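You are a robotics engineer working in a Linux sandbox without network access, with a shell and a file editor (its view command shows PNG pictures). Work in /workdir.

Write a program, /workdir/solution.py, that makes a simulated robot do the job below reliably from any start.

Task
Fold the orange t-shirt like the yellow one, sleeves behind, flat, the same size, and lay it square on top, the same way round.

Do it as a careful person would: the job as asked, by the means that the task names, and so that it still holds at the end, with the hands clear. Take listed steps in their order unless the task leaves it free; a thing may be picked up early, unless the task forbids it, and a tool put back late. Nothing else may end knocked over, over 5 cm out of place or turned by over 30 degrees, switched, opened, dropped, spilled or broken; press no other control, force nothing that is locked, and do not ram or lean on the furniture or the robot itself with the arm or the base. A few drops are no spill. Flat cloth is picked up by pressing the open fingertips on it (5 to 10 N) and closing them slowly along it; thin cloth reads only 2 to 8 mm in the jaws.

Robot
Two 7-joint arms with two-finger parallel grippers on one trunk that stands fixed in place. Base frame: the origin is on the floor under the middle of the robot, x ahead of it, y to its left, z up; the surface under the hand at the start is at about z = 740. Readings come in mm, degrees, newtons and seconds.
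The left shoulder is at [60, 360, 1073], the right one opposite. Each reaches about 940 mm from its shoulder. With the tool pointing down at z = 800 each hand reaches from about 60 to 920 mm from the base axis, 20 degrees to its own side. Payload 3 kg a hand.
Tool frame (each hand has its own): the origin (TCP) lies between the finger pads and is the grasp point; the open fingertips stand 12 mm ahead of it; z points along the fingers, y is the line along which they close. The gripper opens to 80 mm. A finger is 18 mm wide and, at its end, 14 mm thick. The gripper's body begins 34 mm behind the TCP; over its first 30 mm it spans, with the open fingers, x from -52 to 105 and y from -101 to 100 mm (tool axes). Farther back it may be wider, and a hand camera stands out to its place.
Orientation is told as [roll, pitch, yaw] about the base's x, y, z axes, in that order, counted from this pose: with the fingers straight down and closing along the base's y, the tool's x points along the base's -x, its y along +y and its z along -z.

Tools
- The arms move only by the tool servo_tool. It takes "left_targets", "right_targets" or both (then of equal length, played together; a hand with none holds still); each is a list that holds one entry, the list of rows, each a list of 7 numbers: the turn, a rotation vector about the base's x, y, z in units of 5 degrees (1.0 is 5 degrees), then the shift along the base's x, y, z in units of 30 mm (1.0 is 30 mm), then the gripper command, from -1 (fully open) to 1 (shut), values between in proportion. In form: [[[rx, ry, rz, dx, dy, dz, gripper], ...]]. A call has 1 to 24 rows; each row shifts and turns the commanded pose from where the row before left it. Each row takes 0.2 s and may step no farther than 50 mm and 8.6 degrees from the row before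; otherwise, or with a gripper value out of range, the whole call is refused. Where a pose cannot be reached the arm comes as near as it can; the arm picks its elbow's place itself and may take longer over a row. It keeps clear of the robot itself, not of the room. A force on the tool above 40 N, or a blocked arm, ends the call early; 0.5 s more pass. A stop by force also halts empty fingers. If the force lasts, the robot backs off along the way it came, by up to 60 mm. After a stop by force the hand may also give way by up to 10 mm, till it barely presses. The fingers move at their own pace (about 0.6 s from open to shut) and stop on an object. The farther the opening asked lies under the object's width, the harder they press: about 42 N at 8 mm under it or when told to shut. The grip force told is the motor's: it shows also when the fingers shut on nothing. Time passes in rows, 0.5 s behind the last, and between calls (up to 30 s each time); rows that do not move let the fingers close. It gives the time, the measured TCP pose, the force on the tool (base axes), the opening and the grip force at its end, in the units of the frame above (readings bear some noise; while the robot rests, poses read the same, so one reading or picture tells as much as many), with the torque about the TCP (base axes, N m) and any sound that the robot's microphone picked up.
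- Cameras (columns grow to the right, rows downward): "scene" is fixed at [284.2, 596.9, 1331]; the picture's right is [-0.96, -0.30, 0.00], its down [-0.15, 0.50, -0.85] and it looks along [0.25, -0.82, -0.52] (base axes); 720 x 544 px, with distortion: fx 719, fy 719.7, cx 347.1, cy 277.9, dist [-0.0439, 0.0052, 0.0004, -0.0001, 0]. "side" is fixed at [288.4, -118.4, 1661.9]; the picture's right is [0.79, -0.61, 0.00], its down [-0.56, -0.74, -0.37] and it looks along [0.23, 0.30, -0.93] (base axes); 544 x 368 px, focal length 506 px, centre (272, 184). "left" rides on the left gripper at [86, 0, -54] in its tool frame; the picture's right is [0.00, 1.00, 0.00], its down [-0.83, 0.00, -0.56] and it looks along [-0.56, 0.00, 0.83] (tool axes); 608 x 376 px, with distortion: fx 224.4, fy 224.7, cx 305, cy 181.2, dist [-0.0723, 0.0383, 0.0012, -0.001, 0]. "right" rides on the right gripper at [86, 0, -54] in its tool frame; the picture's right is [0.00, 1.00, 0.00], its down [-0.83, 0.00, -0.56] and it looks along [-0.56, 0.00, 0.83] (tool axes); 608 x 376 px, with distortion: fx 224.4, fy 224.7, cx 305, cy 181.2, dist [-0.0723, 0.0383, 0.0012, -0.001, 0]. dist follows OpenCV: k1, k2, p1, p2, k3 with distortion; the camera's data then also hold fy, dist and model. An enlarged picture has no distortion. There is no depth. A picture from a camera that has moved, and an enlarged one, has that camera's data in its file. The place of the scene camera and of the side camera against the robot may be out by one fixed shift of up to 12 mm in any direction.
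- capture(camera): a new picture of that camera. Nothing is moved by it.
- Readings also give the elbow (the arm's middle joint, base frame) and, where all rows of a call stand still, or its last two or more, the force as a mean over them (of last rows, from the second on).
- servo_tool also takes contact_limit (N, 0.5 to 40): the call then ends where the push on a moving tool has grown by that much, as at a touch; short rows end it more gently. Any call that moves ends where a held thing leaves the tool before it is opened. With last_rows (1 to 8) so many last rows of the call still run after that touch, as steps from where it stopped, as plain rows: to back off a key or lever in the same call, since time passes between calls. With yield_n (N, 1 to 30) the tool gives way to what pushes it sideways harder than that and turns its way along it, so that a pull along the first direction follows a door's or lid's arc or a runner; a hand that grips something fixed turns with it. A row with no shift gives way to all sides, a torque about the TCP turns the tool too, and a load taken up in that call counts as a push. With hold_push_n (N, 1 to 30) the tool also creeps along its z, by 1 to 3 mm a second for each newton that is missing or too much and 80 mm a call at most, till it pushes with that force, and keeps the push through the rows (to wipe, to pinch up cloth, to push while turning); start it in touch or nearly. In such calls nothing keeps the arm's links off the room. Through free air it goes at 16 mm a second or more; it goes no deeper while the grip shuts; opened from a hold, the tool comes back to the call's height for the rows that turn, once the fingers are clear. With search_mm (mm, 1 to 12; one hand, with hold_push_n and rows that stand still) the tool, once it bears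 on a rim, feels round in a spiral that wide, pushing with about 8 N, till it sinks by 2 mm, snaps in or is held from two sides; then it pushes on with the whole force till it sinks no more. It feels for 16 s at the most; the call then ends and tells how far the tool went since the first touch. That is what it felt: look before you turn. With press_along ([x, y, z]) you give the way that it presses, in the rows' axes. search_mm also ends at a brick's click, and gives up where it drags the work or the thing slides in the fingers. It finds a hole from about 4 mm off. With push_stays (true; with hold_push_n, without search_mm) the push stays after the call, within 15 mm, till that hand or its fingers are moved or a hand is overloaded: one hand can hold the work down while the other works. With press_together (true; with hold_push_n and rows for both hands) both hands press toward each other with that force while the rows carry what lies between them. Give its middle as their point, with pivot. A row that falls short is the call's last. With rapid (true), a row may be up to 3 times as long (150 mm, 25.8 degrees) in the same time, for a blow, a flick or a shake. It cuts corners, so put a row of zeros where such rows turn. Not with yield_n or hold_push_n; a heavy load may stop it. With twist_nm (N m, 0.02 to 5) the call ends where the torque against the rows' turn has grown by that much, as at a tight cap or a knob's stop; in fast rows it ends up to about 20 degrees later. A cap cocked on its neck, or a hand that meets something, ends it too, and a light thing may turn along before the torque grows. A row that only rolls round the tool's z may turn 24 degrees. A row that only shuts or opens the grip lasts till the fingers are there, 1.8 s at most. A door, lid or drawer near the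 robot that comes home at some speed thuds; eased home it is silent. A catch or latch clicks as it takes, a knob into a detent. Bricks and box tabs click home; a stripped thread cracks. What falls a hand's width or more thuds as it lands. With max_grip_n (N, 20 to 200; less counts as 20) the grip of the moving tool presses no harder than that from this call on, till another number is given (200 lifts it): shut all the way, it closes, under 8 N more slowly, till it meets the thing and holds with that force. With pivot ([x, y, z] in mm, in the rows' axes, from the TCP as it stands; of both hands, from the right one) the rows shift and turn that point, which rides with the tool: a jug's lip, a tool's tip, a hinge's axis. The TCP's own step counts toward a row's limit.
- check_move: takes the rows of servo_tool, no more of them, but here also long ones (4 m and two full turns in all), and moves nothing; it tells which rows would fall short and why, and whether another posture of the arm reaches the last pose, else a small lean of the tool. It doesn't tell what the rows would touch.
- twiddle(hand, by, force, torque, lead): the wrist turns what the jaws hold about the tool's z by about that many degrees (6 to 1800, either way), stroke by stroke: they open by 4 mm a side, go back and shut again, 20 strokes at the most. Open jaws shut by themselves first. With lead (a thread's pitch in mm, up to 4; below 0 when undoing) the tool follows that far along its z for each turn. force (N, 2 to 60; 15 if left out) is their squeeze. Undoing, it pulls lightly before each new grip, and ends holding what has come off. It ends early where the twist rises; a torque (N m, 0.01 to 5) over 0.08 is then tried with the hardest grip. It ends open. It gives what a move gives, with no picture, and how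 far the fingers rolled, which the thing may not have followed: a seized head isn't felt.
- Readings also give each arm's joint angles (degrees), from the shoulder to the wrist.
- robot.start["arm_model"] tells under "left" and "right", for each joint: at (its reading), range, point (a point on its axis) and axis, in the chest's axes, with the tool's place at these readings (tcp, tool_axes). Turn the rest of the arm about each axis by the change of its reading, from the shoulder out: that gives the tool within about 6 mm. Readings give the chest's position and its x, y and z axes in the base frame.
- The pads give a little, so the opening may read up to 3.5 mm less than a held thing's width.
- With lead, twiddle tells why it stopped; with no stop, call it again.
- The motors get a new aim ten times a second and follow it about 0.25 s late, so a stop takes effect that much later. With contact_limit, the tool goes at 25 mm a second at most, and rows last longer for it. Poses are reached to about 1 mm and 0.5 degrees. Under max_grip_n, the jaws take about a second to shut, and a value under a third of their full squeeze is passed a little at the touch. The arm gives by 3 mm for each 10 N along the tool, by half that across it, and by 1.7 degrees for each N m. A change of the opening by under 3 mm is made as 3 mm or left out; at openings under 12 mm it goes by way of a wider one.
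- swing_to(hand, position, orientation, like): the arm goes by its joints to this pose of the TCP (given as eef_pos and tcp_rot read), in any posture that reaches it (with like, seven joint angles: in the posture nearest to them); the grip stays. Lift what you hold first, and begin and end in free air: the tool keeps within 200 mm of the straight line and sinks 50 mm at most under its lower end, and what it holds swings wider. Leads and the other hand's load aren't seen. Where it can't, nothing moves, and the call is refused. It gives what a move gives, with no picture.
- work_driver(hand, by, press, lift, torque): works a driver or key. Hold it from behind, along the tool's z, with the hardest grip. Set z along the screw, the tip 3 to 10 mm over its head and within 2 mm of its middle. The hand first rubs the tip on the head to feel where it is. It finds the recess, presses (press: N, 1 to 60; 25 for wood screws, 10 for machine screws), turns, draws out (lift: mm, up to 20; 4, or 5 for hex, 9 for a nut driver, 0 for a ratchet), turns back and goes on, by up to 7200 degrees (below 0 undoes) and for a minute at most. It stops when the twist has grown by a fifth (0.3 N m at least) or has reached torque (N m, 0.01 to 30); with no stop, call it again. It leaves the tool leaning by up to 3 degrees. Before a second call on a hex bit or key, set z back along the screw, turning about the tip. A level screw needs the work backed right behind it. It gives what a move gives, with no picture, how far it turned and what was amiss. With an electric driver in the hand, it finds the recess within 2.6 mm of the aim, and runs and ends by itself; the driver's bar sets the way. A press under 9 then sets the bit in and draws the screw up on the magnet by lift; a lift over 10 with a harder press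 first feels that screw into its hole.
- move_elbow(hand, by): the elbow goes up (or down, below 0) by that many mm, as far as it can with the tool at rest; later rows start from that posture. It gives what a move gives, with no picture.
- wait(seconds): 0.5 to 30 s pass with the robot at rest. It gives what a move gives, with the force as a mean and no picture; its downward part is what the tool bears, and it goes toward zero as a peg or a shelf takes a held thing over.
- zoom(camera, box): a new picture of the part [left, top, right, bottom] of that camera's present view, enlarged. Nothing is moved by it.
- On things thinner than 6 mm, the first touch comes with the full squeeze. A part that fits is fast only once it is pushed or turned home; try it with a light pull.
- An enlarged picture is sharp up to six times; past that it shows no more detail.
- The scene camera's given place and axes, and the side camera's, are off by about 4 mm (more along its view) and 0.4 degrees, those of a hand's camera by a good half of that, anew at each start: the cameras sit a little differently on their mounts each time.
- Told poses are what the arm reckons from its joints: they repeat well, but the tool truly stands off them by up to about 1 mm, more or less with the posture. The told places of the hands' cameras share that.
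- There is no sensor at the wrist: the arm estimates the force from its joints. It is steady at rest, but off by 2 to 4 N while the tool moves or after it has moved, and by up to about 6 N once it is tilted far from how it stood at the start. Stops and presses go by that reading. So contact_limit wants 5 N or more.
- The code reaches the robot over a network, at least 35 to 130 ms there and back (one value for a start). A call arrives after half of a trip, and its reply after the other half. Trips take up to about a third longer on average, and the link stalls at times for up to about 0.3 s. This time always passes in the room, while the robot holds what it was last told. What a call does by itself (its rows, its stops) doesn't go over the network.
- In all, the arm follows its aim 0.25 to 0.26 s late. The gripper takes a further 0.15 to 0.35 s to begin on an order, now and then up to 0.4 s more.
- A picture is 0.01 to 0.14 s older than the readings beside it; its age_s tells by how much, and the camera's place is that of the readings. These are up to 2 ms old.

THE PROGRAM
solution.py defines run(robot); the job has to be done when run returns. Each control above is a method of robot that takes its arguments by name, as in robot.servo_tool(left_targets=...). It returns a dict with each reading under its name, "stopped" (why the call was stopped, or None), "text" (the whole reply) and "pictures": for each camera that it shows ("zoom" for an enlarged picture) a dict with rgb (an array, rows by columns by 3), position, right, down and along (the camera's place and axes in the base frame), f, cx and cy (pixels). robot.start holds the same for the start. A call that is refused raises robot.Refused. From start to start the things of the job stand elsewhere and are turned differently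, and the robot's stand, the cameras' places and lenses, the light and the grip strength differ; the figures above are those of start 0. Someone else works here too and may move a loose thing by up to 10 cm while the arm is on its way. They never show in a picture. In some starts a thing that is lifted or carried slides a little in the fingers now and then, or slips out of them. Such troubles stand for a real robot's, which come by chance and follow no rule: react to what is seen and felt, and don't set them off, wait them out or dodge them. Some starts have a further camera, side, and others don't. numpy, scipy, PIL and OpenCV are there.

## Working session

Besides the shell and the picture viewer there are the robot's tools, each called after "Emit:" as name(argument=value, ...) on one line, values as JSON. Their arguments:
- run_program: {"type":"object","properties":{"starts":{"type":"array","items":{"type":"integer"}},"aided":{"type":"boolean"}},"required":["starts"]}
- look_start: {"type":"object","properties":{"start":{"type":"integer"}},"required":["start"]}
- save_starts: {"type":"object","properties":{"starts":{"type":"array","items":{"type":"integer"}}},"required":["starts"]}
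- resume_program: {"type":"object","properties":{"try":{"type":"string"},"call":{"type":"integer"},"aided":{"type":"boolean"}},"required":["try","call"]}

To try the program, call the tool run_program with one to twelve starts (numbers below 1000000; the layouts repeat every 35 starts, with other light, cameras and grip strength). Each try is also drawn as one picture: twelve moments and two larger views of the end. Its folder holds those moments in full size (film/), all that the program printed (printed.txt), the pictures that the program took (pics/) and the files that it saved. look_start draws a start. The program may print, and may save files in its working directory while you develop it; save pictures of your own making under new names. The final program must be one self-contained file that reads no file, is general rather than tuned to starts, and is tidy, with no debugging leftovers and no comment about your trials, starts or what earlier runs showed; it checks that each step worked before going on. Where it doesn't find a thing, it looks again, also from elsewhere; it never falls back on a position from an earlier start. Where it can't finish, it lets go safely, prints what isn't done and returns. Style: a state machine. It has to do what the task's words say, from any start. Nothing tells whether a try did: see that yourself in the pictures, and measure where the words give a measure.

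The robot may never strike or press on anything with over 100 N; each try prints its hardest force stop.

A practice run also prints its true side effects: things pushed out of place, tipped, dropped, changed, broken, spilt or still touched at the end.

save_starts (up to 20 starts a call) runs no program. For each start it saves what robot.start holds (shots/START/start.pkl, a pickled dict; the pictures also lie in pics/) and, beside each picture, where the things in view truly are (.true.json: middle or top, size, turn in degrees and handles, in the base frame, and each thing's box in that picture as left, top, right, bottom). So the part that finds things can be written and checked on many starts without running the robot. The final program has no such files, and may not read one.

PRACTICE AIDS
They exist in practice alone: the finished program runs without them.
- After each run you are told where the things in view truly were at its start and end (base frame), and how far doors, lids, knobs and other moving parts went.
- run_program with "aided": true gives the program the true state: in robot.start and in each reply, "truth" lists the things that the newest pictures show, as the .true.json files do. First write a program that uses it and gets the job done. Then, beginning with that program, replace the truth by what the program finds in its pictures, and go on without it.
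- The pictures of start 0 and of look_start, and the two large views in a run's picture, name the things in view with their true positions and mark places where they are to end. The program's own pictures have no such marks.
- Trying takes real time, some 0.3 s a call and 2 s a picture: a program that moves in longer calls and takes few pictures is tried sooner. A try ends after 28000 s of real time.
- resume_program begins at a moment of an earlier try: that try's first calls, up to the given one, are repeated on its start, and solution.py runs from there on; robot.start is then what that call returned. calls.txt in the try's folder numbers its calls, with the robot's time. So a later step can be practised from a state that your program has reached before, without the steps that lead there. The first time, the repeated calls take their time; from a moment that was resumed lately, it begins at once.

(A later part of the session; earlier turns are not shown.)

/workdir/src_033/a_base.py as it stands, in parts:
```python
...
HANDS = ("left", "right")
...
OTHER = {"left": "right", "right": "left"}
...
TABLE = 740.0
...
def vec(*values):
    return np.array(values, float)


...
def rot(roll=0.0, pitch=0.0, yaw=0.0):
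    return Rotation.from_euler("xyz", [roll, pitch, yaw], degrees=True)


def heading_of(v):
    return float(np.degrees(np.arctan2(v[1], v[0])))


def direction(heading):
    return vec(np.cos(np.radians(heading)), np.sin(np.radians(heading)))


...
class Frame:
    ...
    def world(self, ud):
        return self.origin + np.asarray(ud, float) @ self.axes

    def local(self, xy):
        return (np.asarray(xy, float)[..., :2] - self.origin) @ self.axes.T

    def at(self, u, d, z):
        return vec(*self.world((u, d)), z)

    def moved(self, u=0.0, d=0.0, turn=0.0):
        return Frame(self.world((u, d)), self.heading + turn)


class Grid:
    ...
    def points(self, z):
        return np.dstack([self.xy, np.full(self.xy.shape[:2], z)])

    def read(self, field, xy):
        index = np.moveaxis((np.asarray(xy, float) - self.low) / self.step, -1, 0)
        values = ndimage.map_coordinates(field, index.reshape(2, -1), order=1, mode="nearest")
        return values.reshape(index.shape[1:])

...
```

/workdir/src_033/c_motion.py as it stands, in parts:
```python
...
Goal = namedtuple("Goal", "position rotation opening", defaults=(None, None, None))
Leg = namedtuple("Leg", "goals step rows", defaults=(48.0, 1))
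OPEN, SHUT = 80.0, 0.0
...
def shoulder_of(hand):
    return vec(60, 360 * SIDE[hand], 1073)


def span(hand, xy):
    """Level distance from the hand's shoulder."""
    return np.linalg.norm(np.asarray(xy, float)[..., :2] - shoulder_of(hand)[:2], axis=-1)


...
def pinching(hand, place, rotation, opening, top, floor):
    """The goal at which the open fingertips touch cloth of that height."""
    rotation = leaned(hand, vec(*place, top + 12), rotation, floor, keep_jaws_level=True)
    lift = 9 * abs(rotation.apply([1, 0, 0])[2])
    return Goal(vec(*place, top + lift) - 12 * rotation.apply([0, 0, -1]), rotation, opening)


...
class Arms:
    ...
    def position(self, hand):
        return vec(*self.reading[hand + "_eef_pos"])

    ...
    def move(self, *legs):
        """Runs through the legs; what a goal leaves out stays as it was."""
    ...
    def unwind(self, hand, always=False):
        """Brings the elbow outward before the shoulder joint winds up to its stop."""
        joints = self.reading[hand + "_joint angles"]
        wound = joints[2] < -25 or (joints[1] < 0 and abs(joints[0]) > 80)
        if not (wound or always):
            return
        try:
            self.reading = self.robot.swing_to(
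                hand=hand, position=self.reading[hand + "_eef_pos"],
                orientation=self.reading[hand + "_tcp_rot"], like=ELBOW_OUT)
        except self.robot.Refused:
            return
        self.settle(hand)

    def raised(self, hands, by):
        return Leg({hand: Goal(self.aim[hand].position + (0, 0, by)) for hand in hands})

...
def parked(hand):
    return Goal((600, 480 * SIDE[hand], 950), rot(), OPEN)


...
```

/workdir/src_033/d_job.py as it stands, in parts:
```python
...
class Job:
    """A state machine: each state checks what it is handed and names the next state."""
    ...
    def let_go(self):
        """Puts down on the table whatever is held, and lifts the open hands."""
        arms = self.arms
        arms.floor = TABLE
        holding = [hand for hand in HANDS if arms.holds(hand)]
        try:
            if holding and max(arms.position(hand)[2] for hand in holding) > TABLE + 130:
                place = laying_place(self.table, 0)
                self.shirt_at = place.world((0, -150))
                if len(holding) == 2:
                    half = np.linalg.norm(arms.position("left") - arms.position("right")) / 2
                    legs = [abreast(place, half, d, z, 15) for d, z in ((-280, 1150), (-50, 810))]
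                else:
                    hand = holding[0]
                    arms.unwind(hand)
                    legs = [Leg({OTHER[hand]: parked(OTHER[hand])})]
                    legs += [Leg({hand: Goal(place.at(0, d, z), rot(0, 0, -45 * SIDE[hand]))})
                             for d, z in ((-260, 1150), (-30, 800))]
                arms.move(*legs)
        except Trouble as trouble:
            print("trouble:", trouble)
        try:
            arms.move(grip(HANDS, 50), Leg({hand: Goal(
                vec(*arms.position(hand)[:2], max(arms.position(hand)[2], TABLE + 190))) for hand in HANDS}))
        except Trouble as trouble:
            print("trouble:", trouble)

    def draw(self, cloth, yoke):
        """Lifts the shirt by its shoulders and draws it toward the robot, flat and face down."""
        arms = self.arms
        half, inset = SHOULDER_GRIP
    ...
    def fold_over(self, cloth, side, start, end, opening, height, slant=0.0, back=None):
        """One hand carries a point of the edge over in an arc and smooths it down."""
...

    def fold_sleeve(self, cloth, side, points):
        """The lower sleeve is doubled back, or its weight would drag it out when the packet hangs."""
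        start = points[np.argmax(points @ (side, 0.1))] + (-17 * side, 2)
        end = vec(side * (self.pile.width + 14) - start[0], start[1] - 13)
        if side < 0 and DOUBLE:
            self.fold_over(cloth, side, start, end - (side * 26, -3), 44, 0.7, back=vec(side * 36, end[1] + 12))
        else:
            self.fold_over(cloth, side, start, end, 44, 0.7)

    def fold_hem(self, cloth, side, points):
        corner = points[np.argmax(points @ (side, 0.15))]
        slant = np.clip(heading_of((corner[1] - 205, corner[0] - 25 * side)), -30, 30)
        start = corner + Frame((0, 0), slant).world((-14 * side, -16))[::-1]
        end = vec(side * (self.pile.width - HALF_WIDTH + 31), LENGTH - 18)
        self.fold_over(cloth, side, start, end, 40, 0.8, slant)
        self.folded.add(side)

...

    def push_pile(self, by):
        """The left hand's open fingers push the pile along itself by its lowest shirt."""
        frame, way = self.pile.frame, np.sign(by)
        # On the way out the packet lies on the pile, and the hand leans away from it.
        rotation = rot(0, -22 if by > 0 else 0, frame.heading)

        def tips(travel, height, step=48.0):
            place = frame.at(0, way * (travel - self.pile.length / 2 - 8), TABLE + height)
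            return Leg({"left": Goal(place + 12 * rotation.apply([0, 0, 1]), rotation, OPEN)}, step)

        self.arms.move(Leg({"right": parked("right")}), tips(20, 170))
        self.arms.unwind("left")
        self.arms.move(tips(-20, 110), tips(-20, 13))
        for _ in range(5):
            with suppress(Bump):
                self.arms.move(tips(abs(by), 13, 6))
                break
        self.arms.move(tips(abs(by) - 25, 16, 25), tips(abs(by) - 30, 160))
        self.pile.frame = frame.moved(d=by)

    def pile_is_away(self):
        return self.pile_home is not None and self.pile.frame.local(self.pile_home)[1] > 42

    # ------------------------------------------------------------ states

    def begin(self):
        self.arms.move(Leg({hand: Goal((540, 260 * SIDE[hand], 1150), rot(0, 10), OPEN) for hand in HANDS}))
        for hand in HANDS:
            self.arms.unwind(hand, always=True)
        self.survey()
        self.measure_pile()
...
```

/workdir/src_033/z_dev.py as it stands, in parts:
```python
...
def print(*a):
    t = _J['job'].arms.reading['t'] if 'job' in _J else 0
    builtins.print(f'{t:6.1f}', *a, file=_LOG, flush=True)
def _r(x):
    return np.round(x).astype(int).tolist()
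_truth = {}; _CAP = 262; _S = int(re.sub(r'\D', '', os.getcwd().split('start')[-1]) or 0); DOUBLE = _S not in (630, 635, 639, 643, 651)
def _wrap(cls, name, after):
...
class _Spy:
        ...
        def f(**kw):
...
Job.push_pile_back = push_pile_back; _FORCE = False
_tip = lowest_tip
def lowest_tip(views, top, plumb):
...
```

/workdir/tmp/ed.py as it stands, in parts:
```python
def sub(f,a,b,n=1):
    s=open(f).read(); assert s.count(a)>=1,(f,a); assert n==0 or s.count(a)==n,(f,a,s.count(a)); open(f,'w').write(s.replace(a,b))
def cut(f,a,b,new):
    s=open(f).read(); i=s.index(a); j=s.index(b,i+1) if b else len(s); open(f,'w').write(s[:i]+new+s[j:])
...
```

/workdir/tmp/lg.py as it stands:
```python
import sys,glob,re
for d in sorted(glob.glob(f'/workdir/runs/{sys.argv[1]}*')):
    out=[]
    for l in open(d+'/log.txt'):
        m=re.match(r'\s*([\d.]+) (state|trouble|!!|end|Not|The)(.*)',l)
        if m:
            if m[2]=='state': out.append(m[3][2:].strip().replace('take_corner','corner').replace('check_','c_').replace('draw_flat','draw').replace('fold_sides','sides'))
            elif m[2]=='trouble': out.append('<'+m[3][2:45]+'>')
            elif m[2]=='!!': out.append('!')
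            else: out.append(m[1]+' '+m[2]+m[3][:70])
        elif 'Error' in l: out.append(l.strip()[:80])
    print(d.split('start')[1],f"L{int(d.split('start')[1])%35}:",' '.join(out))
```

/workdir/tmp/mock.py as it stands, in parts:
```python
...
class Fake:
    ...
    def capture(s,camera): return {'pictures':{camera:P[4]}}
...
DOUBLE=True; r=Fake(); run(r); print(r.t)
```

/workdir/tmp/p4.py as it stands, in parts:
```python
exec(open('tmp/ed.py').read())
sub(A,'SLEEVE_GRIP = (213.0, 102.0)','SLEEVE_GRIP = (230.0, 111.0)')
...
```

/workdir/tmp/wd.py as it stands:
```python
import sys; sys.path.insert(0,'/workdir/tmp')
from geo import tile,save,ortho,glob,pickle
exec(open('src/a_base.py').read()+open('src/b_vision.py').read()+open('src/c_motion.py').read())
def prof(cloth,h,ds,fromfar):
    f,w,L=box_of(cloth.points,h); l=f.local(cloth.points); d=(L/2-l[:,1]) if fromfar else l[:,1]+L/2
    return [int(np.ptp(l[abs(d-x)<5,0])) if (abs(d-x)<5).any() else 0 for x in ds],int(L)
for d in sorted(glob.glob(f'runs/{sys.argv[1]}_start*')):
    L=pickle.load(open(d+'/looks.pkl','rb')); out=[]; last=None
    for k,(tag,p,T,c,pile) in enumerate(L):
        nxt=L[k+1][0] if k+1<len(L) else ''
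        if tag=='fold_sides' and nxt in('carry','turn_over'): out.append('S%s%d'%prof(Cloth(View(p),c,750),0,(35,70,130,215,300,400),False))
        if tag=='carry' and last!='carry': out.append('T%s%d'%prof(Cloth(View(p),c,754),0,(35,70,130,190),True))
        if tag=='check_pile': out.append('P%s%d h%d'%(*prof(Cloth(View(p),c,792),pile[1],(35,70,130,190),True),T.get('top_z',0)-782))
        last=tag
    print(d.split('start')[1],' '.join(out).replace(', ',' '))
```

```bash
cd /workdir; for s in 693 728 763 798 833 868 679 714; do grep -v state runs/034_start$s/log.txt | cut -c1-110; done
```

```text
('left', 13, 22, 0)
by 121.37178063277707
above [533, 217, 921] [-0.6, -1.0, -0.8] [-7, 2, 24, 144, -45, 25, 88] None 
down [499, 196, 764] [0.8, -1.0, -1.9] [52, 30, -34, 140, -64, 1, 120] None 
5.0 [520, 210, 764] [-2.3, -2.0, -3.1] [52, 32, -36, 140, -54, -1, 108] None 
27.0 [539, 220, 765] [-4.2, -0.5, 1.4] [50, 34, -35, 139, -45, -2, 98] None 
49.0 [557, 231, 767] [-2.7, -1.9, 6.7] [46, 34, -33, 137, -44, -1, 95] None 
71.0 [576, 241, 768] [-7.0, -5.7, 10.5] [41, 34, -30, 134, -43, 0, 92] None 
93.0 [578, 243, 769] [-3.0, -1.5, 0.5] [41, 34, -30, 134, -43, 0, 92] STOP 
115.0 [595, 250, 772] [-1.7, -0.2, -1.4] [36, 34, -26, 132, -42, 2, 89] STOP 
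off [-27, -22] 1.6127700805664062
('left', 4, 22, 0)
by 121.90755240141664
above [531, 213, 920] [0.7, 1.0, 1.5] [-7, 2, 25, 144, -45, 26, 91] None 
down [497, 191, 755] [0.1, 1.5, 1.2] [55, 32, -35, 140, -59, 1, 118] None 
5.0 [518, 205, 755] [-3.2, -0.4, 3.5] [54, 34, -36, 139, -50, -1, 108] None 
27.0 [537, 216, 755] [-0.1, 0.5, 1.6] [52, 35, -35, 138, -41, -1, 98] None 
49.0 [555, 228, 755] [-0.7, -1.0, 1.9] [47, 36, -33, 136, -41, -1, 96] None 
71.0 [574, 240, 755] [-0.7, -0.6, 1.0] [43, 36, -30, 134, -40, 0, 93] None 
93.0 [592, 252, 755] [-3.5, -0.3, 3.7] [38, 37, -28, 131, -40, 1, 90] None 
115.0 [597, 255, 755] [-1.8, -0.1, 0.3] [37, 37, -27, 130, -39, 1, 89] STOP 
off [-28, -21] 4.258708953857422
('left', 4, 22, 1)
by 122.0513003450496
above [532, 218, 920] [1.3, 2.7, 2.3] [-70, -42, 98, 144, 50, 28, 23] None 
down [499, 195, 755] [0.7, 2.1, 2.3] [-96, -47, 138, 138, 74, 8, 12] None 
5.0 [520, 209, 756] [1.1, 1.2, 1.1] [-100, -48, 137, 135, 74, 9, 9] None 
27.0 [539, 220, 755] [0.4, 2.0, 1.4] [-102, -49, 137, 133, 74, 10, 7] None 
49.0 [557, 233, 756] [-0.6, 1.5, 0.4] [-105, -50, 136, 131, 74, 11, 5] None 
71.0 [576, 244, 756] [-0.4, 1.2, 2.0] [-108, -52, 136, 128, 73, 12, 4] None 
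93.0 [594, 257, 755] [0.2, 1.1, 1.3] [-111, -53, 136, 126, 73, 13, 2] None 
115.0 [612, 269, 755] [-1.2, 2.8, 0.7] [-113, -54, 135, 123, 72, 15, 1] None 
off [-13, -6] 3.398242950439453
('right', 4, 22, 1)
by 121.63277013414961
above [538, 212, 922] [2.1, 0.7, -2.3] [6, 55, 58, 92, -72, 50, 57] None 
down [504, 190, 755] [2.5, -0.1, -2.8] [11, 65, 46, 94, -88, 38, 72] None 
5.0 [525, 203, 755] [3.8, 0.8, -0.9] [12, 68, 47, 88, -86, 39, 67] None 
27.0 [543, 215, 756] [1.2, 0.5, -0.5] [14, 70, 47, 83, -84, 40, 63] None 
49.0 [561, 226, 755] [0.9, -0.6, -2.7] [16, 73, 47, 77, -81, 41, 59] None 
71.0 [580, 238, 755] [2.1, 0.9, -2.8] [18, 76, 48, 70, -79, 43, 54] None 
93.0 [599, 249, 755] [2.3, -0.3, -0.7] [21, 80, 48, 62, -76, 44, 50] None 
115.0 [616, 261, 755] [2.1, -0.6, -0.7] [25, 84, 49, 52, -74, 46, 44] None 
off [-9, -13] 3.560680389404297
('left', 13, 22, 1)
by 118.94038678092912
above [543, 213, 921] [-3.7, 0.5, 0.7] [-72, -41, 99, 142, 47, 27, 24] None 
down [509, 193, 764] [-1.8, 1.2, 1.5] [-97, -46, 137, 138, 70, 8, 14] None 
5.0 [530, 206, 764] [-2.8, 0.5, 1.5] [-101, -46, 137, 135, 70, 8, 11] None 
27.0 [548, 217, 766] [-4.6, -2.3, 6.3] [-104, -47, 138, 133, 70, 9, 8] None 
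49.0 [566, 229, 768] [-7.1, -1.4, 10.6] [-107, -48, 137, 131, 70, 10, 7] None 
71.0 [574, 235, 768] [-3.7, 0.1, 1.2] [-108, -48, 137, 130, 70, 10, 6] STOP 
93.0 [597, 247, 772] [-3.6, -1.3, 1.8] [-110, -50, 135, 127, 67, 13, 6] STOP 
115.0 [612, 256, 775] [-3.5, 1.3, 2.6] [-112, -51, 134, 125, 67, 15, 6] STOP 
off [-16, -11] 1.0095138549804688
('right', 13, 22, 1)
by 117.31607139709446
above [534, 226, 922] [0.5, -0.4, -0.2] [9, 55, 57, 89, -70, 51, 58] None 
down [500, 206, 764] [-0.8, 1.3, 0.4] [13, 64, 46, 92, -85, 39, 72] None 
5.0 [521, 220, 764] [-0.6, 0.6, 0.3] [15, 67, 46, 86, -83, 40, 67] None 
27.0 [539, 230, 764] [-0.9, 0.4, 0.5] [17, 70, 46, 81, -81, 42, 63] None 
49.0 [558, 242, 765] [-2.3, 0.6, 3.1] [18, 73, 47, 74, -78, 42, 59] None 
71.0 [576, 253, 766] [-3.1, -1.0, 6.8] [20, 76, 47, 68, -76, 44, 54] None 
93.0 [596, 264, 768] [-3.9, -2.6, 10.3] [24, 79, 48, 59, -74, 46, 50] None 
115.0 [615, 275, 769] [-3.7, -3.5, 10.2] [27, 83, 48, 50, -73, 46, 46] None 
off [-3, -1] 4.573919296264648
('left', 4, 22, 1)
by 88.81228676134931
above [370, 440, 921] [-1.7, -0.5, 0.8] [-57, -36, 52, 168, 45, 43, -36] None 
down [332, 432, 755] [-0.1, -0.3, -0.1] [-39, 18, 6, 165, -64, 0, 42] None 
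5.0 [356, 438, 756] [-0.5, 0.8, -2.1] [-48, 23, 16, 152, -125, 2, 102] None 
27.0 [378, 443, 756] [-0.2, -0.4, -1.3] [-78, 30, 45, 154, -147, 19, 117] None 
49.0 [399, 447, 756] [-1.4, -0.1, -3.3] [-81, 34, 47, 152, -141, 21, 108] None 
71.0 [421, 451, 756] [-2.0, 0.2, -1.0] [-84, 39, 50, 150, -134, 23, 99] None 
Traceback (most recent call last):
  File "solution.py", line 1363, in run
    arms.move(tips(travel - 25, 16, 25), tips(travel - 30, 160))
    ~~~~~~~~~^^^^^^^^^^^^^^^^^^^^^^^^^^^^^^^^^^^^^^^^^^^^^^^^^^^
  File "solution.py", line 564, in move
    self.follow(path)
    ~~~~~~~~~~~^^^^^^
  File "solution.py", line 592, in follow
    raise (Bump if "force" in self.reading["stopped"] else Trouble)(self.reading["stopped"])
<run_path>.Trouble: stopped in row 1 (left hand): the arm was blocked (arm near the robot's body); the command

('left', 4, 12, 1)
by 83.58088957729962
above [374, 436, 922] [1.2, 1.1, -1.3] [-55, -36, 52, 169, 45, 40, -34] None 
down [334, 427, 756] [-1.7, 0.8, -0.6] [-105, -43, 118, 162, 95, 39, -65] None 
5.0 [359, 432, 755] [-1.4, 1.1, 0.0] [-104, -46, 120, 161, 116, 36, -79] None 
27.0 [380, 436, 755] [-1.1, 0.0, -1.2] [-106, -48, 120, 158, 117, 37, -79] None 
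49.0 [402, 441, 755] [-1.2, 0.4, -0.9] [-108, -49, 120, 155, 114, 37, -77] None 
71.0 [423, 445, 756] [-0.8, -0.4, -1.3] [-111, -50, 120, 152, 111, 37, -75] None 
off [-21, -6] 3.5657482147216797
```

```bash
cd /workdir && cat tmp/ed.py && cat > tmp/p5.py <<'E'
exec(open('tmp/ed.py').read())
cut(D, '    def fold_sleeve(', '    def fold_hem(', '''    def fold_sleeve(self, cloth, side, points):
        """The lower sleeve is doubled back, or its weight would drag it out when the packet hangs."""
        start = points[np.argmax(points @ (side, 0.1))] + (-17 * side, 2)
        lower = side < 0
        end = vec(side * (self.pile.width - (24 if lower else 10)) - start[0], start[1] - (10 if lower else 13))
        self.fold_over(cloth, side, start, end, 44, 0.7, back=vec(side * 30, end[1] + 9) if lower else None)

''')
cut(D, '    def push_pile(', '    def pile_is_away(', '''    def push_pile(self, by):
        """Open fingers push the pile along itself by its lowest shirt.

        On the way out the packet lies on the pile. The hand then leans away from it, and the
        fingertips skim the table, or they would ride up on the shirt's round edge.
        """
        arms, frame, way = self.arms, self.pile.frame, np.sign(by)
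        edge = self.pile.length / 2 + 8
        hand, lean, low = "left", 0, 8
        if by > 0:
            in_reach = span("right", frame.world((0, by - edge))) < 860
            hand, lean, low = ("right", 22, 1.5) if in_reach else ("left", 12, 1.5)

        def tips(travel, height, step=48.0):
            place = frame.world((0, way * (travel - edge)))
            return Leg({hand: pinching(hand, place, rot(0, -lean, frame.heading), OPEN,
                                       TABLE + height, TABLE - 5)}, step)

        arms.move(Leg({OTHER[hand]: parked(OTHER[hand])}), tips(20, 170))
        arms.unwind(hand, always=by > 0)
        arms.move(tips(-20, 110), tips(-20, 20))
        for _ in range(5):
            travel = way * frame.local(arms.position(hand))[1] + edge
            with suppress(Bump):
                arms.move(tips(max(travel - 5, -20), low, 8), tips(abs(by), low, 6))
                break
        arms.move(tips(abs(by) - 25, 16, 25), tips(abs(by) - 30, 160))
        self.pile.frame = frame.moved(d=by)

''')
sub(C, '''        """Brings the elbow outward before the shoulder joint winds up to its stop."""
        joints = self.reading[hand + "_joint angles"]
        wound = joints[2] < -25 or (joints[1] < 0 and abs(joints[0]) > 80)
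''', '''        """Brings the elbow outward before the shoulder or the wrist winds up to its stop."""
        joints = self.reading[hand + "_joint angles"]
        wound = joints[2] < -25 or (joints[1] < 0 and abs(joints[0]) > 80) or joints[5] < -20
''')
sub(D, '''TABLE + 190))) for hand in HANDS}))
        except Trouble as trouble:
            print("trouble:", trouble)
''', '''TABLE + 190))) for hand in HANDS}))
        except Trouble as trouble:
            print("trouble:", trouble)
        for hand in HANDS:
            if arms.position(hand)[2] > TABLE + 110:
                arms.unwind(hand)
''')
sub(Z, "; DOUBLE = _S not in (630, 635, 639, 643, 651)", "")
sub(Z, "_tip = lowest_tip", '''def _side(self, tag):
    arms = self.arms; c = self.pile.frame.origin; b = heading_of(c - shoulder_of('right')[:2])
    arms.move(Leg({'left': parked('left'), 'right': Goal(vec(*(c - 240 * direction(b)), TABLE + 260), rot(0, -45, b), OPEN)}))
    arms.move(Leg({'right': Goal(vec(*(c - 240 * direction(b)), TABLE + 150))}))
    p = arms.robot.capture(camera='right')['pictures']['right']; cv2.imwrite(f'side_{tag}.png', p['rgb'][..., ::-1])
    print('  side', tag, 'top', _truth['orange'].get('top_z'))
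    arms.move(arms.raised(['right'], 110))
_chk = Job.check_pile
def check_pile(self):
    nxt = _chk(self)
    if _PAT and nxt != self.push_pile_back or _PAT and not self.pile_is_away():
        arms = self.arms; f = self.pile.frame
        _side(self, 'a')
        arms.move(Leg({'right': parked('right'), 'left': Goal(f.at(0, -60, self.pile_top + 130), rot(0, 0, f.heading), 56)}))
        for d in (-60, -10, 40):
            arms.move(Leg({'left': Goal(f.at(0, d, self.pile_top + 75))}), Leg({'left': Goal(f.at(0, d, self.pile_top + 34))}, 15))
            print('  pat', d, arms.reading['left_ft_force'], _r(arms.position('left')))
            arms.move(Leg({'left': Goal(f.at(0, d, self.pile_top + 75))}))
        _side(self, 'b'); _chk(self)
        raise TimeoutError('cap')
    return nxt
Job.check_pile = check_pile; _PAT = True
_tip = lowest_tip''')
sub(Z, "_CAP = 262", "_CAP = 285")
E
python tmp/p5.py && sh mk.sh src/z_dev.py && python tmp/mock.py 2>&1 | tail -5
```

```text
def sub(f,a,b,n=1):
    s=open(f).read(); assert s.count(a)>=1,(f,a); assert n==0 or s.count(a)==n,(f,a,s.count(a)); open(f,'w').write(s.replace(a,b))
def cut(f,a,b,new):
    s=open(f).read(); i=s.index(a); j=s.index(b,i+1) if b else len(s); open(f,'w').write(s[:i]+new+s[j:])
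A,B,C,D,Z='src/a_base.py','src/b_vision.py','src/c_motion.py','src/d_job.py','src/z_dev.py'
  File "<string>", line 1330, in push_pile_back
  File "/workdir/tmp/mock.py", line 31, in look
    s.view_from_above(s.shirt_at,radius,z); l=seq.pop(0)
                                              ~~~~~~~^^^
IndexError: pop from empty list
```

```bash
cd /workdir && python - <<'E'
exec(open('tmp/ed.py').read())
sub(Z, "    if _PAT and nxt != self.push_pile_back or _PAT and not self.pile_is_away():\n", "    if _PAT and self.pile_is_away(): return self.push_pile_back\n    if _PAT:\n")
E
sh mk.sh src/z_dev.py && python tmp/mock.py 2>&1 | tail -1
```

```text
IndexError: pop from empty list
```

Emit:
run_program(starts=[903,749,680,675,682,665,674,668,691,688,685,670], aided=true)

```text
start 903: the program ran to its end; ended at 286 s after 151 calls; force stops 0; side effects: none; picture: runs/035_start903/film.png
truly, at the start (base frame, mm): orange t-shirt middle [659.0, -3.0, 768.0], its own corners (two of the hem, then the upper outer ends) [[655.0, 40.0, 742.0], [652.0, -31.0, 741.0], [721.0, 27.0, 751.0], [679.0, 73.0, 741.0]], the middle of its top edge [685.0, 56.0, 754.0], 19% lying open; folded yellow t-shirt middle [725.0, 339.0, 771.0], turned -58.0 degrees; folded green t-shirt middle [737.0, 334.0, 750.0], turned -61.0 degrees
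truly, at the end (base frame, mm): orange t-shirt middle [773.0, 49.0, 751.0], its own corners (two of the hem, then the upper outer ends) [[608.0, -28.0, 745.0], [809.0, -203.0, 742.0], [627.0, 23.0, 741.0], [816.0, 239.0, 744.0]], the middle of its top edge [800.0, 181.0, 742.0], 52% lying open; folded yellow t-shirt middle [725.0, 339.0, 771.0], turned -58.0 degrees; folded green t-shirt middle [737.0, 334.0, 750.0], turned -61.0 degrees

start 749: the program ran to its end; ended at 256 s after 137 calls; force stops 0; side effects: none; picture: runs/035_start749/film.png
truly, at the start (base frame, mm): orange t-shirt middle [516.0, 67.0, 768.0], its own corners (two of the hem, then the upper outer ends) [[536.0, 106.0, 742.0], [497.0, 47.0, 741.0], [586.0, 61.0, 751.0], [573.0, 122.0, 741.0]], the middle of its top edge [570.0, 105.0, 754.0], 19% lying open; folded yellow t-shirt middle [560.0, 478.0, 771.0], turned -81.0 degrees; folded green t-shirt middle [573.0, 478.0, 750.0], turned -83.0 degrees
truly, at the end (base frame, mm): orange t-shirt middle [548.0, 472.0, 799.0], its own corners (two of the hem, then the upper outer ends) [[590.0, 498.0, 783.0], [604.0, 453.0, 783.0], [574.0, 427.0, 799.0], [571.0, 550.0, 804.0]], the middle of its top edge [668.0, 501.0, 780.0], 27% lying open; folded yellow t-shirt middle [552.0, 479.0, 771.0], turned -76.0 degrees; folded green t-shirt middle [561.0, 480.0, 750.0], turned -77.0 degrees

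start 680: the program ran to its end; ended at 247 s after 132 calls; force stops 0; side effects: none; picture: runs/035_start680/film.png
truly, at the start (base frame, mm): orange t-shirt middle [606.0, -55.0, 768.0], its own corners (two of the hem, then the upper outer ends) [[590.0, -14.0, 742.0], [607.0, -83.0, 741.0], [657.0, -8.0, 751.0], [603.0, 24.0, 741.0]], the middle of its top edge [614.0, 10.0, 754.0], 19% lying open; folded yellow t-shirt middle [579.0, 356.0, 771.0], turned -87.0 degrees; folded green t-shirt middle [591.0, 350.0, 750.0], turned -90.0 degrees
truly, at the end (base frame, mm): orange t-shirt middle [564.0, 353.0, 796.0], its own corners (two of the hem, then the upper outer ends) [[623.0, 375.0, 786.0], [627.0, 328.0, 785.0], [595.0, 352.0, 792.0], [576.0, 387.0, 791.0]], the middle of its top edge [686.0, 344.0, 783.0], 27% lying open; folded yellow t-shirt middle [578.0, 356.0, 771.0], turned -87.0 degrees; folded green t-shirt middle [591.0, 350.0, 750.0], turned -90.0 degrees

start 675: the program ran to its end; ended at 264 s after 147 calls; force stops 1, the hardest at 40 N; side effects: none; picture: runs/035_start675/film.png
truly, at the start (base frame, mm): orange t-shirt middle [412.0, 0.0, 768.0], its own corners (two of the hem, then the upper outer ends) [[401.0, 42.0, 742.0], [411.0, -28.0, 741.0], [468.0, 42.0, 751.0], [417.0, 79.0, 741.0]], the middle of its top edge [427.0, 64.0, 754.0], 19% lying open; folded yellow t-shirt middle [495.0, 309.0, 771.0], turned -116.0 degrees; folded green t-shirt middle [499.0, 303.0, 750.0], turned -119.0 degrees
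truly, at the end (base frame, mm): orange t-shirt middle [479.0, 309.0, 798.0], its own corners (two of the hem, then the upper outer ends) [[531.0, 286.0, 792.0], [524.0, 245.0, 790.0], [488.0, 292.0, 797.0], [526.0, 350.0, 795.0]], the middle of its top edge [583.0, 253.0, 783.0], 25% lying open; folded yellow t-shirt middle [495.0, 309.0, 771.0], turned -116.0 degrees; folded green t-shirt middle [499.0, 303.0, 750.0], turned -119.0 degrees

start 682: the program ran to its end; ended at 243 s after 137 calls; force stops 0; side effects: none; picture: runs/035_start682/film.png
truly, at the start (base frame, mm): orange t-shirt middle [533.0, 48.0, 768.0], its own corners (two of the hem, then the upper outer ends) [[529.0, 91.0, 742.0], [527.0, 20.0, 741.0], [595.0, 79.0, 751.0], [552.0, 124.0, 741.0]], the middle of its top edge [559.0, 107.0, 754.0], 20% lying open; folded yellow t-shirt middle [529.0, 401.0, 771.0], turned -114.0 degrees; folded green t-shirt middle [533.0, 395.0, 750.0], turned -117.0 degrees
truly, at the end (base frame, mm): orange t-shirt middle [525.0, 404.0, 797.0], its own corners (two of the hem, then the upper outer ends) [[584.0, 402.0, 788.0], [554.0, 343.0, 784.0], [553.0, 333.0, 798.0], [611.0, 441.0, 785.0]], the middle of its top edge [623.0, 353.0, 783.0], 28% lying open; folded yellow t-shirt middle [529.0, 401.0, 771.0], turned -114.0 degrees

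start 665: the program ran to its end; ended at 289 s after 171 calls; force stops 1, the hardest at 40 N; side effects: child tee is still touched; picture: runs/035_start665/film.png
truly, at the start (base frame, mm): orange t-shirt middle [540.0, 55.0, 768.0], its own corners (two of the hem, then the upper outer ends) [[545.0, 98.0, 742.0], [528.0, 29.0, 741.0], [608.0, 72.0, 751.0], [575.0, 125.0, 741.0]], the middle of its top edge [578.0, 108.0, 754.0], 19% lying open; folded yellow t-shirt middle [542.0, 304.0, 771.0], turned -78.0 degrees; folded green t-shirt middle [555.0, 305.0, 750.0], turned -81.0 degrees
truly, at the end (base frame, mm): orange t-shirt middle [550.0, -23.0, 1231.0], its own corners (two of the hem, then the upper outer ends) [[504.0, -72.0, 1053.0], [549.0, -97.0, 1190.0], [594.0, -66.0, 1280.0], [521.0, 5.0, 1059.0]], the middle of its top edge [580.0, -73.0, 1203.0], 10% lying open; folded yellow t-shirt middle [542.0, 304.0, 771.0], turned -78.0 degrees; folded green t-shirt middle [555.0, 305.0, 750.0], turned -81.0 degrees

start 674: the program ran to its end; ended at 266 s after 156 calls; force stops 3, the hardest at 40 N; side effects: none; picture: runs/035_start674/film.png
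truly, at the start (base frame, mm): orange t-shirt middle [369.0, 9.0, 768.0], its own corners (two of the hem, then the upper outer ends) [[375.0, 52.0, 742.0], [356.0, -16.0, 741.0], [437.0, 24.0, 751.0], [406.0, 79.0, 741.0]], the middle of its top edge [408.0, 61.0, 754.0], 19% lying open; folded yellow t-shirt middle [457.0, 344.0, 771.0], turned -63.0 degrees; folded green t-shirt middle [469.0, 339.0, 750.0], turned -66.0 degrees; washing basket middle [895.0, -5.0, 780.0], turned -90.0 degrees
truly, at the end (base frame, mm): orange t-shirt middle [442.0, 341.0, 795.0], its own corners (two of the hem, then the upper outer ends) [[500.0, 388.0, 789.0], [541.0, 331.0, 793.0], [484.0, 376.0, 794.0], [477.0, 332.0, 787.0]], the middle of its top edge [534.0, 407.0, 783.0], 29% lying open; folded yellow t-shirt middle [457.0, 344.0, 771.0], turned -63.0 degrees; folded green t-shirt middle [469.0, 339.0, 750.0], turned -66.0 degrees

start 668: the program ran to its end; ended at 255 s after 134 calls; force stops 1, the hardest at 40 N; side effects: none; picture: runs/035_start668/film.png
truly, at the start (base frame, mm): orange t-shirt middle [596.0, -68.0, 768.0], its own corners (two of the hem, then the upper outer ends) [[592.0, -25.0, 742.0], [590.0, -96.0, 741.0], [658.0, -37.0, 751.0], [616.0, 8.0, 741.0]], the middle of its top edge [622.0, -9.0, 754.0], 20% lying open; folded yellow t-shirt middle [627.0, 254.0, 771.0], turned -110.0 degrees; folded green t-shirt middle [633.0, 246.0, 750.0], turned -112.0 degrees
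truly, at the end (base frame, mm): orange t-shirt middle [615.0, 263.0, 798.0], its own corners (two of the hem, then the upper outer ends) [[676.0, 259.0, 789.0], [660.0, 205.0, 785.0], [655.0, 268.0, 798.0], [628.0, 334.0, 783.0]], the middle of its top edge [721.0, 234.0, 786.0], 27% lying open; folded yellow t-shirt middle [627.0, 254.0, 771.0], turned -110.0 degrees; folded green t-shirt middle [633.0, 246.0, 750.0], turned -112.0 degrees

start 691: the program ran to its end; ended at 254 s after 147 calls; force stops 0; side effects: none; picture: runs/035_start691/film.png
truly, at the start (base frame, mm): orange t-shirt middle [681.0, -41.0, 768.0], its own corners (two of the hem, then the upper outer ends) [[679.0, 2.0, 742.0], [674.0, -68.0, 741.0], [745.0, -13.0, 751.0], [704.0, 34.0, 741.0]], the middle of its top edge [710.0, 18.0, 754.0], 19% lying open; folded yellow t-shirt middle [735.0, 319.0, 771.0], turned -107.0 degrees; folded green t-shirt middle [742.0, 309.0, 750.0], turned -110.0 degrees
truly, at the end (base frame, mm): orange t-shirt middle [693.0, 322.0, 798.0], its own corners (two of the hem, then the upper outer ends) [[769.0, 414.0, 789.0], [724.0, 285.0, 785.0], [735.0, 329.0, 804.0], [734.0, 275.0, 790.0]], the middle of its top edge [797.0, 265.0, 783.0], 26% lying open; folded yellow t-shirt middle [707.0, 325.0, 771.0], turned -105.0 degrees; folded green t-shirt middle [714.0, 314.0, 750.0], turned -108.0 degrees

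start 688: the program ran to its end; ended at 249 s after 137 calls; force stops 0; side effects: none; picture: runs/035_start688/film.png
truly, at the start (base frame, mm): orange t-shirt middle [611.0, 26.0, 768.0], its own corners (two of the hem, then the upper outer ends) [[650.0, 45.0, 742.0], [583.0, 22.0, 741.0], [662.0, -21.0, 751.0], [689.0, 35.0, 741.0]], the middle of its top edge [676.0, 23.0, 754.0], 20% lying open; folded yellow t-shirt middle [819.0, 235.0, 771.0], turned -126.0 degrees; folded green t-shirt middle [829.0, 226.0, 750.0], turned -128.0 degrees
truly, at the end (base frame, mm): orange t-shirt middle [814.0, 248.0, 798.0], its own corners (two of the hem, then the upper outer ends) [[915.0, 282.0, 782.0], [833.0, 172.0, 786.0], [840.0, 238.0, 796.0], [877.0, 303.0, 798.0]], the middle of its top edge [918.0, 188.0, 783.0], 28% lying open; washing basket middle [877.0, -389.0, 780.0], turned -135.0 degrees; folded yellow t-shirt middle [819.0, 235.0, 771.0], turned -126.0 degrees; folded green t-shirt middle [829.0, 226.0, 750.0], turned -128.0 degrees

start 685: the program ran to its end; ended at 285 s after 154 calls; force stops 0; side effects: child tee is still touched; picture: runs/035_start685/film.png
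truly, at the start (base frame, mm): orange t-shirt middle [641.0, 45.0, 768.0], its own corners (two of the hem, then the upper outer ends) [[639.0, 88.0, 742.0], [634.0, 18.0, 741.0], [705.0, 73.0, 751.0], [664.0, 120.0, 741.0]], the middle of its top edge [670.0, 104.0, 754.0], 20% lying open; folded yellow t-shirt middle [650.0, 381.0, 771.0], turned -106.0 degrees; folded green t-shirt middle [657.0, 371.0, 750.0], turned -108.0 degrees
truly, at the end (base frame, mm): orange t-shirt middle [708.0, 62.0, 747.0], its own corners (two of the hem, then the upper outer ends) [[789.0, 314.0, 742.0], [582.0, 145.0, 743.0], [779.0, -143.0, 744.0], [566.0, 162.0, 748.0]], the middle of its top edge [637.0, -83.0, 742.0], 54% lying open; folded green t-shirt middle [657.0, 371.0, 750.0], turned -108.0 degrees; folded yellow t-shirt middle [650.0, 381.0, 771.0], turned -106.0 degrees

start 670: the program ran to its end; ended at 251 s after 135 calls; force stops 1, the hardest at 40 N; side effects: none; picture: runs/035_start670/film.png
truly, at the start (base frame, mm): orange t-shirt middle [394.0, 129.0, 768.0], its own corners (two of the hem, then the upper outer ends) [[395.0, 172.0, 742.0], [385.0, 103.0, 741.0], [460.0, 153.0, 751.0], [422.0, 203.0, 741.0]], the middle of its top edge [427.0, 186.0, 754.0], 19% lying open; folded yellow t-shirt middle [467.0, 397.0, 771.0], turned -90.0 degrees; folded green t-shirt middle [478.0, 389.0, 750.0], turned -92.0 degrees
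truly, at the end (base frame, mm): orange t-shirt middle [458.0, 396.0, 798.0], its own corners (two of the hem, then the upper outer ends) [[522.0, 413.0, 785.0], [514.0, 381.0, 787.0], [483.0, 361.0, 792.0], [498.0, 422.0, 793.0]], the middle of its top edge [576.0, 401.0, 783.0], 25% lying open; folded yellow t-shirt middle [467.0, 397.0, 771.0], turned -90.0 degrees; folded green t-shirt middle [478.0, 389.0, 750.0], turned -92.0 degrees
```

```bash
cd /workdir; python tmp/lg.py 035 | sed 's/if o.get.*TimeoutError: cap/CAP/; s/raise TimeoutError.*/CAP/' | cut -c1-420; for f in runs/035_*/log.txt; do echo $(echo $f | tr -dc 0-9 | cut -c4-) $(grep -E 'edges|side [ab]| pat ' $f | sed -E 's/^ *[0-9.]+ +//; s/edges beyond the pile.s://; s/pat -?[0-9]+ \[[^,]*,[^,]*, ([^]]*)\].*/F\1/'); done; python tmp/wd.py 035 | cut -c1-200; python tmp/lk.py 035 carry,check_pile 9 1.7 160
```

```text
665 L0: begin pick_up corner lay_out draw c_flat sides turn_over ! ! ! ! ! ! ! ! ! ! ! ! ! <a place is out of reach> ! ! ! ! ! ! ! ! ! ! ! ! ! <a place is out of reach> turn_over carry ! ! <stopped in row 2 (right hand): the force on> carry pick_up corner CAP 284.9 end real 2220
668 L3: begin pick_up corner lay_out draw c_flat sides turn_over carry c_pile CAP
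670 L5: begin pick_up corner lay_out draw c_flat sides turn_over carry c_pile CAP
674 L9: begin pick_up corner lay_out draw c_flat sides ! <stopped in row 1 (left hand): the force on > ! ! ! ! ! ! sides turn_over ! carry c_pile CAP
675 L10: begin pick_up corner lay_out draw c_flat sides turn_over ! carry c_pile CAP
680 L15: begin pick_up corner lay_out draw c_flat sides turn_over carry c_pile CAP
682 L17: begin pick_up corner lay_out draw c_flat sides turn_over carry c_pile CAP
685 L20: begin pick_up corner lay_out draw c_flat c_flat c_flat c_flat c_flat <there is no room for the hands> pick_up corner change_hands corner lay_out pick_up CAP 284.0 end real 2171
688 L23: begin pick_up corner lay_out draw c_flat sides turn_over carry c_pile CAP
691 L26: begin pick_up corner lay_out draw c_flat sides turn_over carry draw_pile_near carry c_pile CAP
749 L14: begin pick_up corner lay_out draw c_flat sides turn_over carry draw_pile_near carry c_pile push_pile_back push_pile_back 255.4 The orange t-shirt lies folded on the pile. 255.4 end real 1798
903 L28: begin pick_up corner lay_out draw c_flat sides turn_over ! <stopped in row 4 (right hand): the held thi> turn_over <the strip is out of shape> pick_up corner change_hands corner lay_out pick_up CAP 284.1 end real 1995
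665
668 [ 8. 0. -3. 6.] side a top 829.0 F1.8 F1.1 F-0.2 side b top 823.0 [ 8. 0. -3. 8.]
670 [-12. 7. -8. -5.] side a top 833.0 F1.9 F-0.3 F-0.2 side b top 827.0 [-12. 7. -6. 1.]
674 [18. -1. 6. 10.] side a top 820.0 F0.9 F2.1 F1.3 side b top 820.0 [17. -0. 7. 11.]
675 [-16. 0. 0. -3.] side a top 829.0 F-0.2 F1.5 F-1.5 side b top 825.0 [-15. 2. 1. -0.]
680 [-10. -2. 8. 2.] side a top 828.0 F1.0 F2.3 F1.1 side b top 828.0 [-10. -1. 10. 4.]
682 [-0. 5. 15. -7.] side a top 825.0 F1.6 F0.2 F-0.3 side b top 823.0 [-0. 4. 14. -3.]
685
688 [10. -6. -3. -5.] side a top 830.0 F-0.8 F-1.6 F-0.3 side b top 821.0 [ 9. -6. -3. 2.]
691 [ 8. 2. 16. -10.] side a top 840.0 F1.2 F1.5 F0.9 side b top 823.0 [ 9. -1. 14. -4.]
749 [-8. 6. 0. 2.]
903
665 S[152 154 150 150 154 159]430 T[187 197 178 158]203
668 S[152 154 151 155 152 176]431 T[138 175 175 165]238 P[180 170 181 162]232 h47 P[180 169 181 166]234 h41
670 S[150 152 156 152 156 159]444 T[140 164 160 158]224 P[166 166 156 150]230 h51 P[166 168 158 154]234 h45
674 S[141 147 155 156 164 165]444 T[168 168 170 169]231 P[206 216 191 171]230 h38 P[207 217 193 173]232 h38
675 S[140 144 142 148 156 154]433 T[134 158 160 156]232 P[161 164 165 144]223 h47 P[160 165 165 148]226 h43
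680 S[148 150 152 154 162 162]441 T[134 168 164 160]232 P[174 170 166 154]226 h46 P[174 170 168 154]228 h46
682 S[154 156 154 152 156 144]431 T[132 154 162 160]229 P[203 194 179 157]226 h43 P[201 194 176 162]229 h41
685 
688 S[149 153 152 159 160 186]432 T[166 203 182 167]218 P[184 195 190 154]219 h48 P[182 194 191 155]225 h39
691 S[150 146 140 136 134 164]421 T[138 140 180 144]240 P[176 177 189 144]224 h58 P[175 178 192 145]228 h41
749 S[148 150 152 155 165 147]442 T[128 153 157 159]241 P[175 174 176 157]236 h44
903 S[148 146 144 138 138 164]422
```

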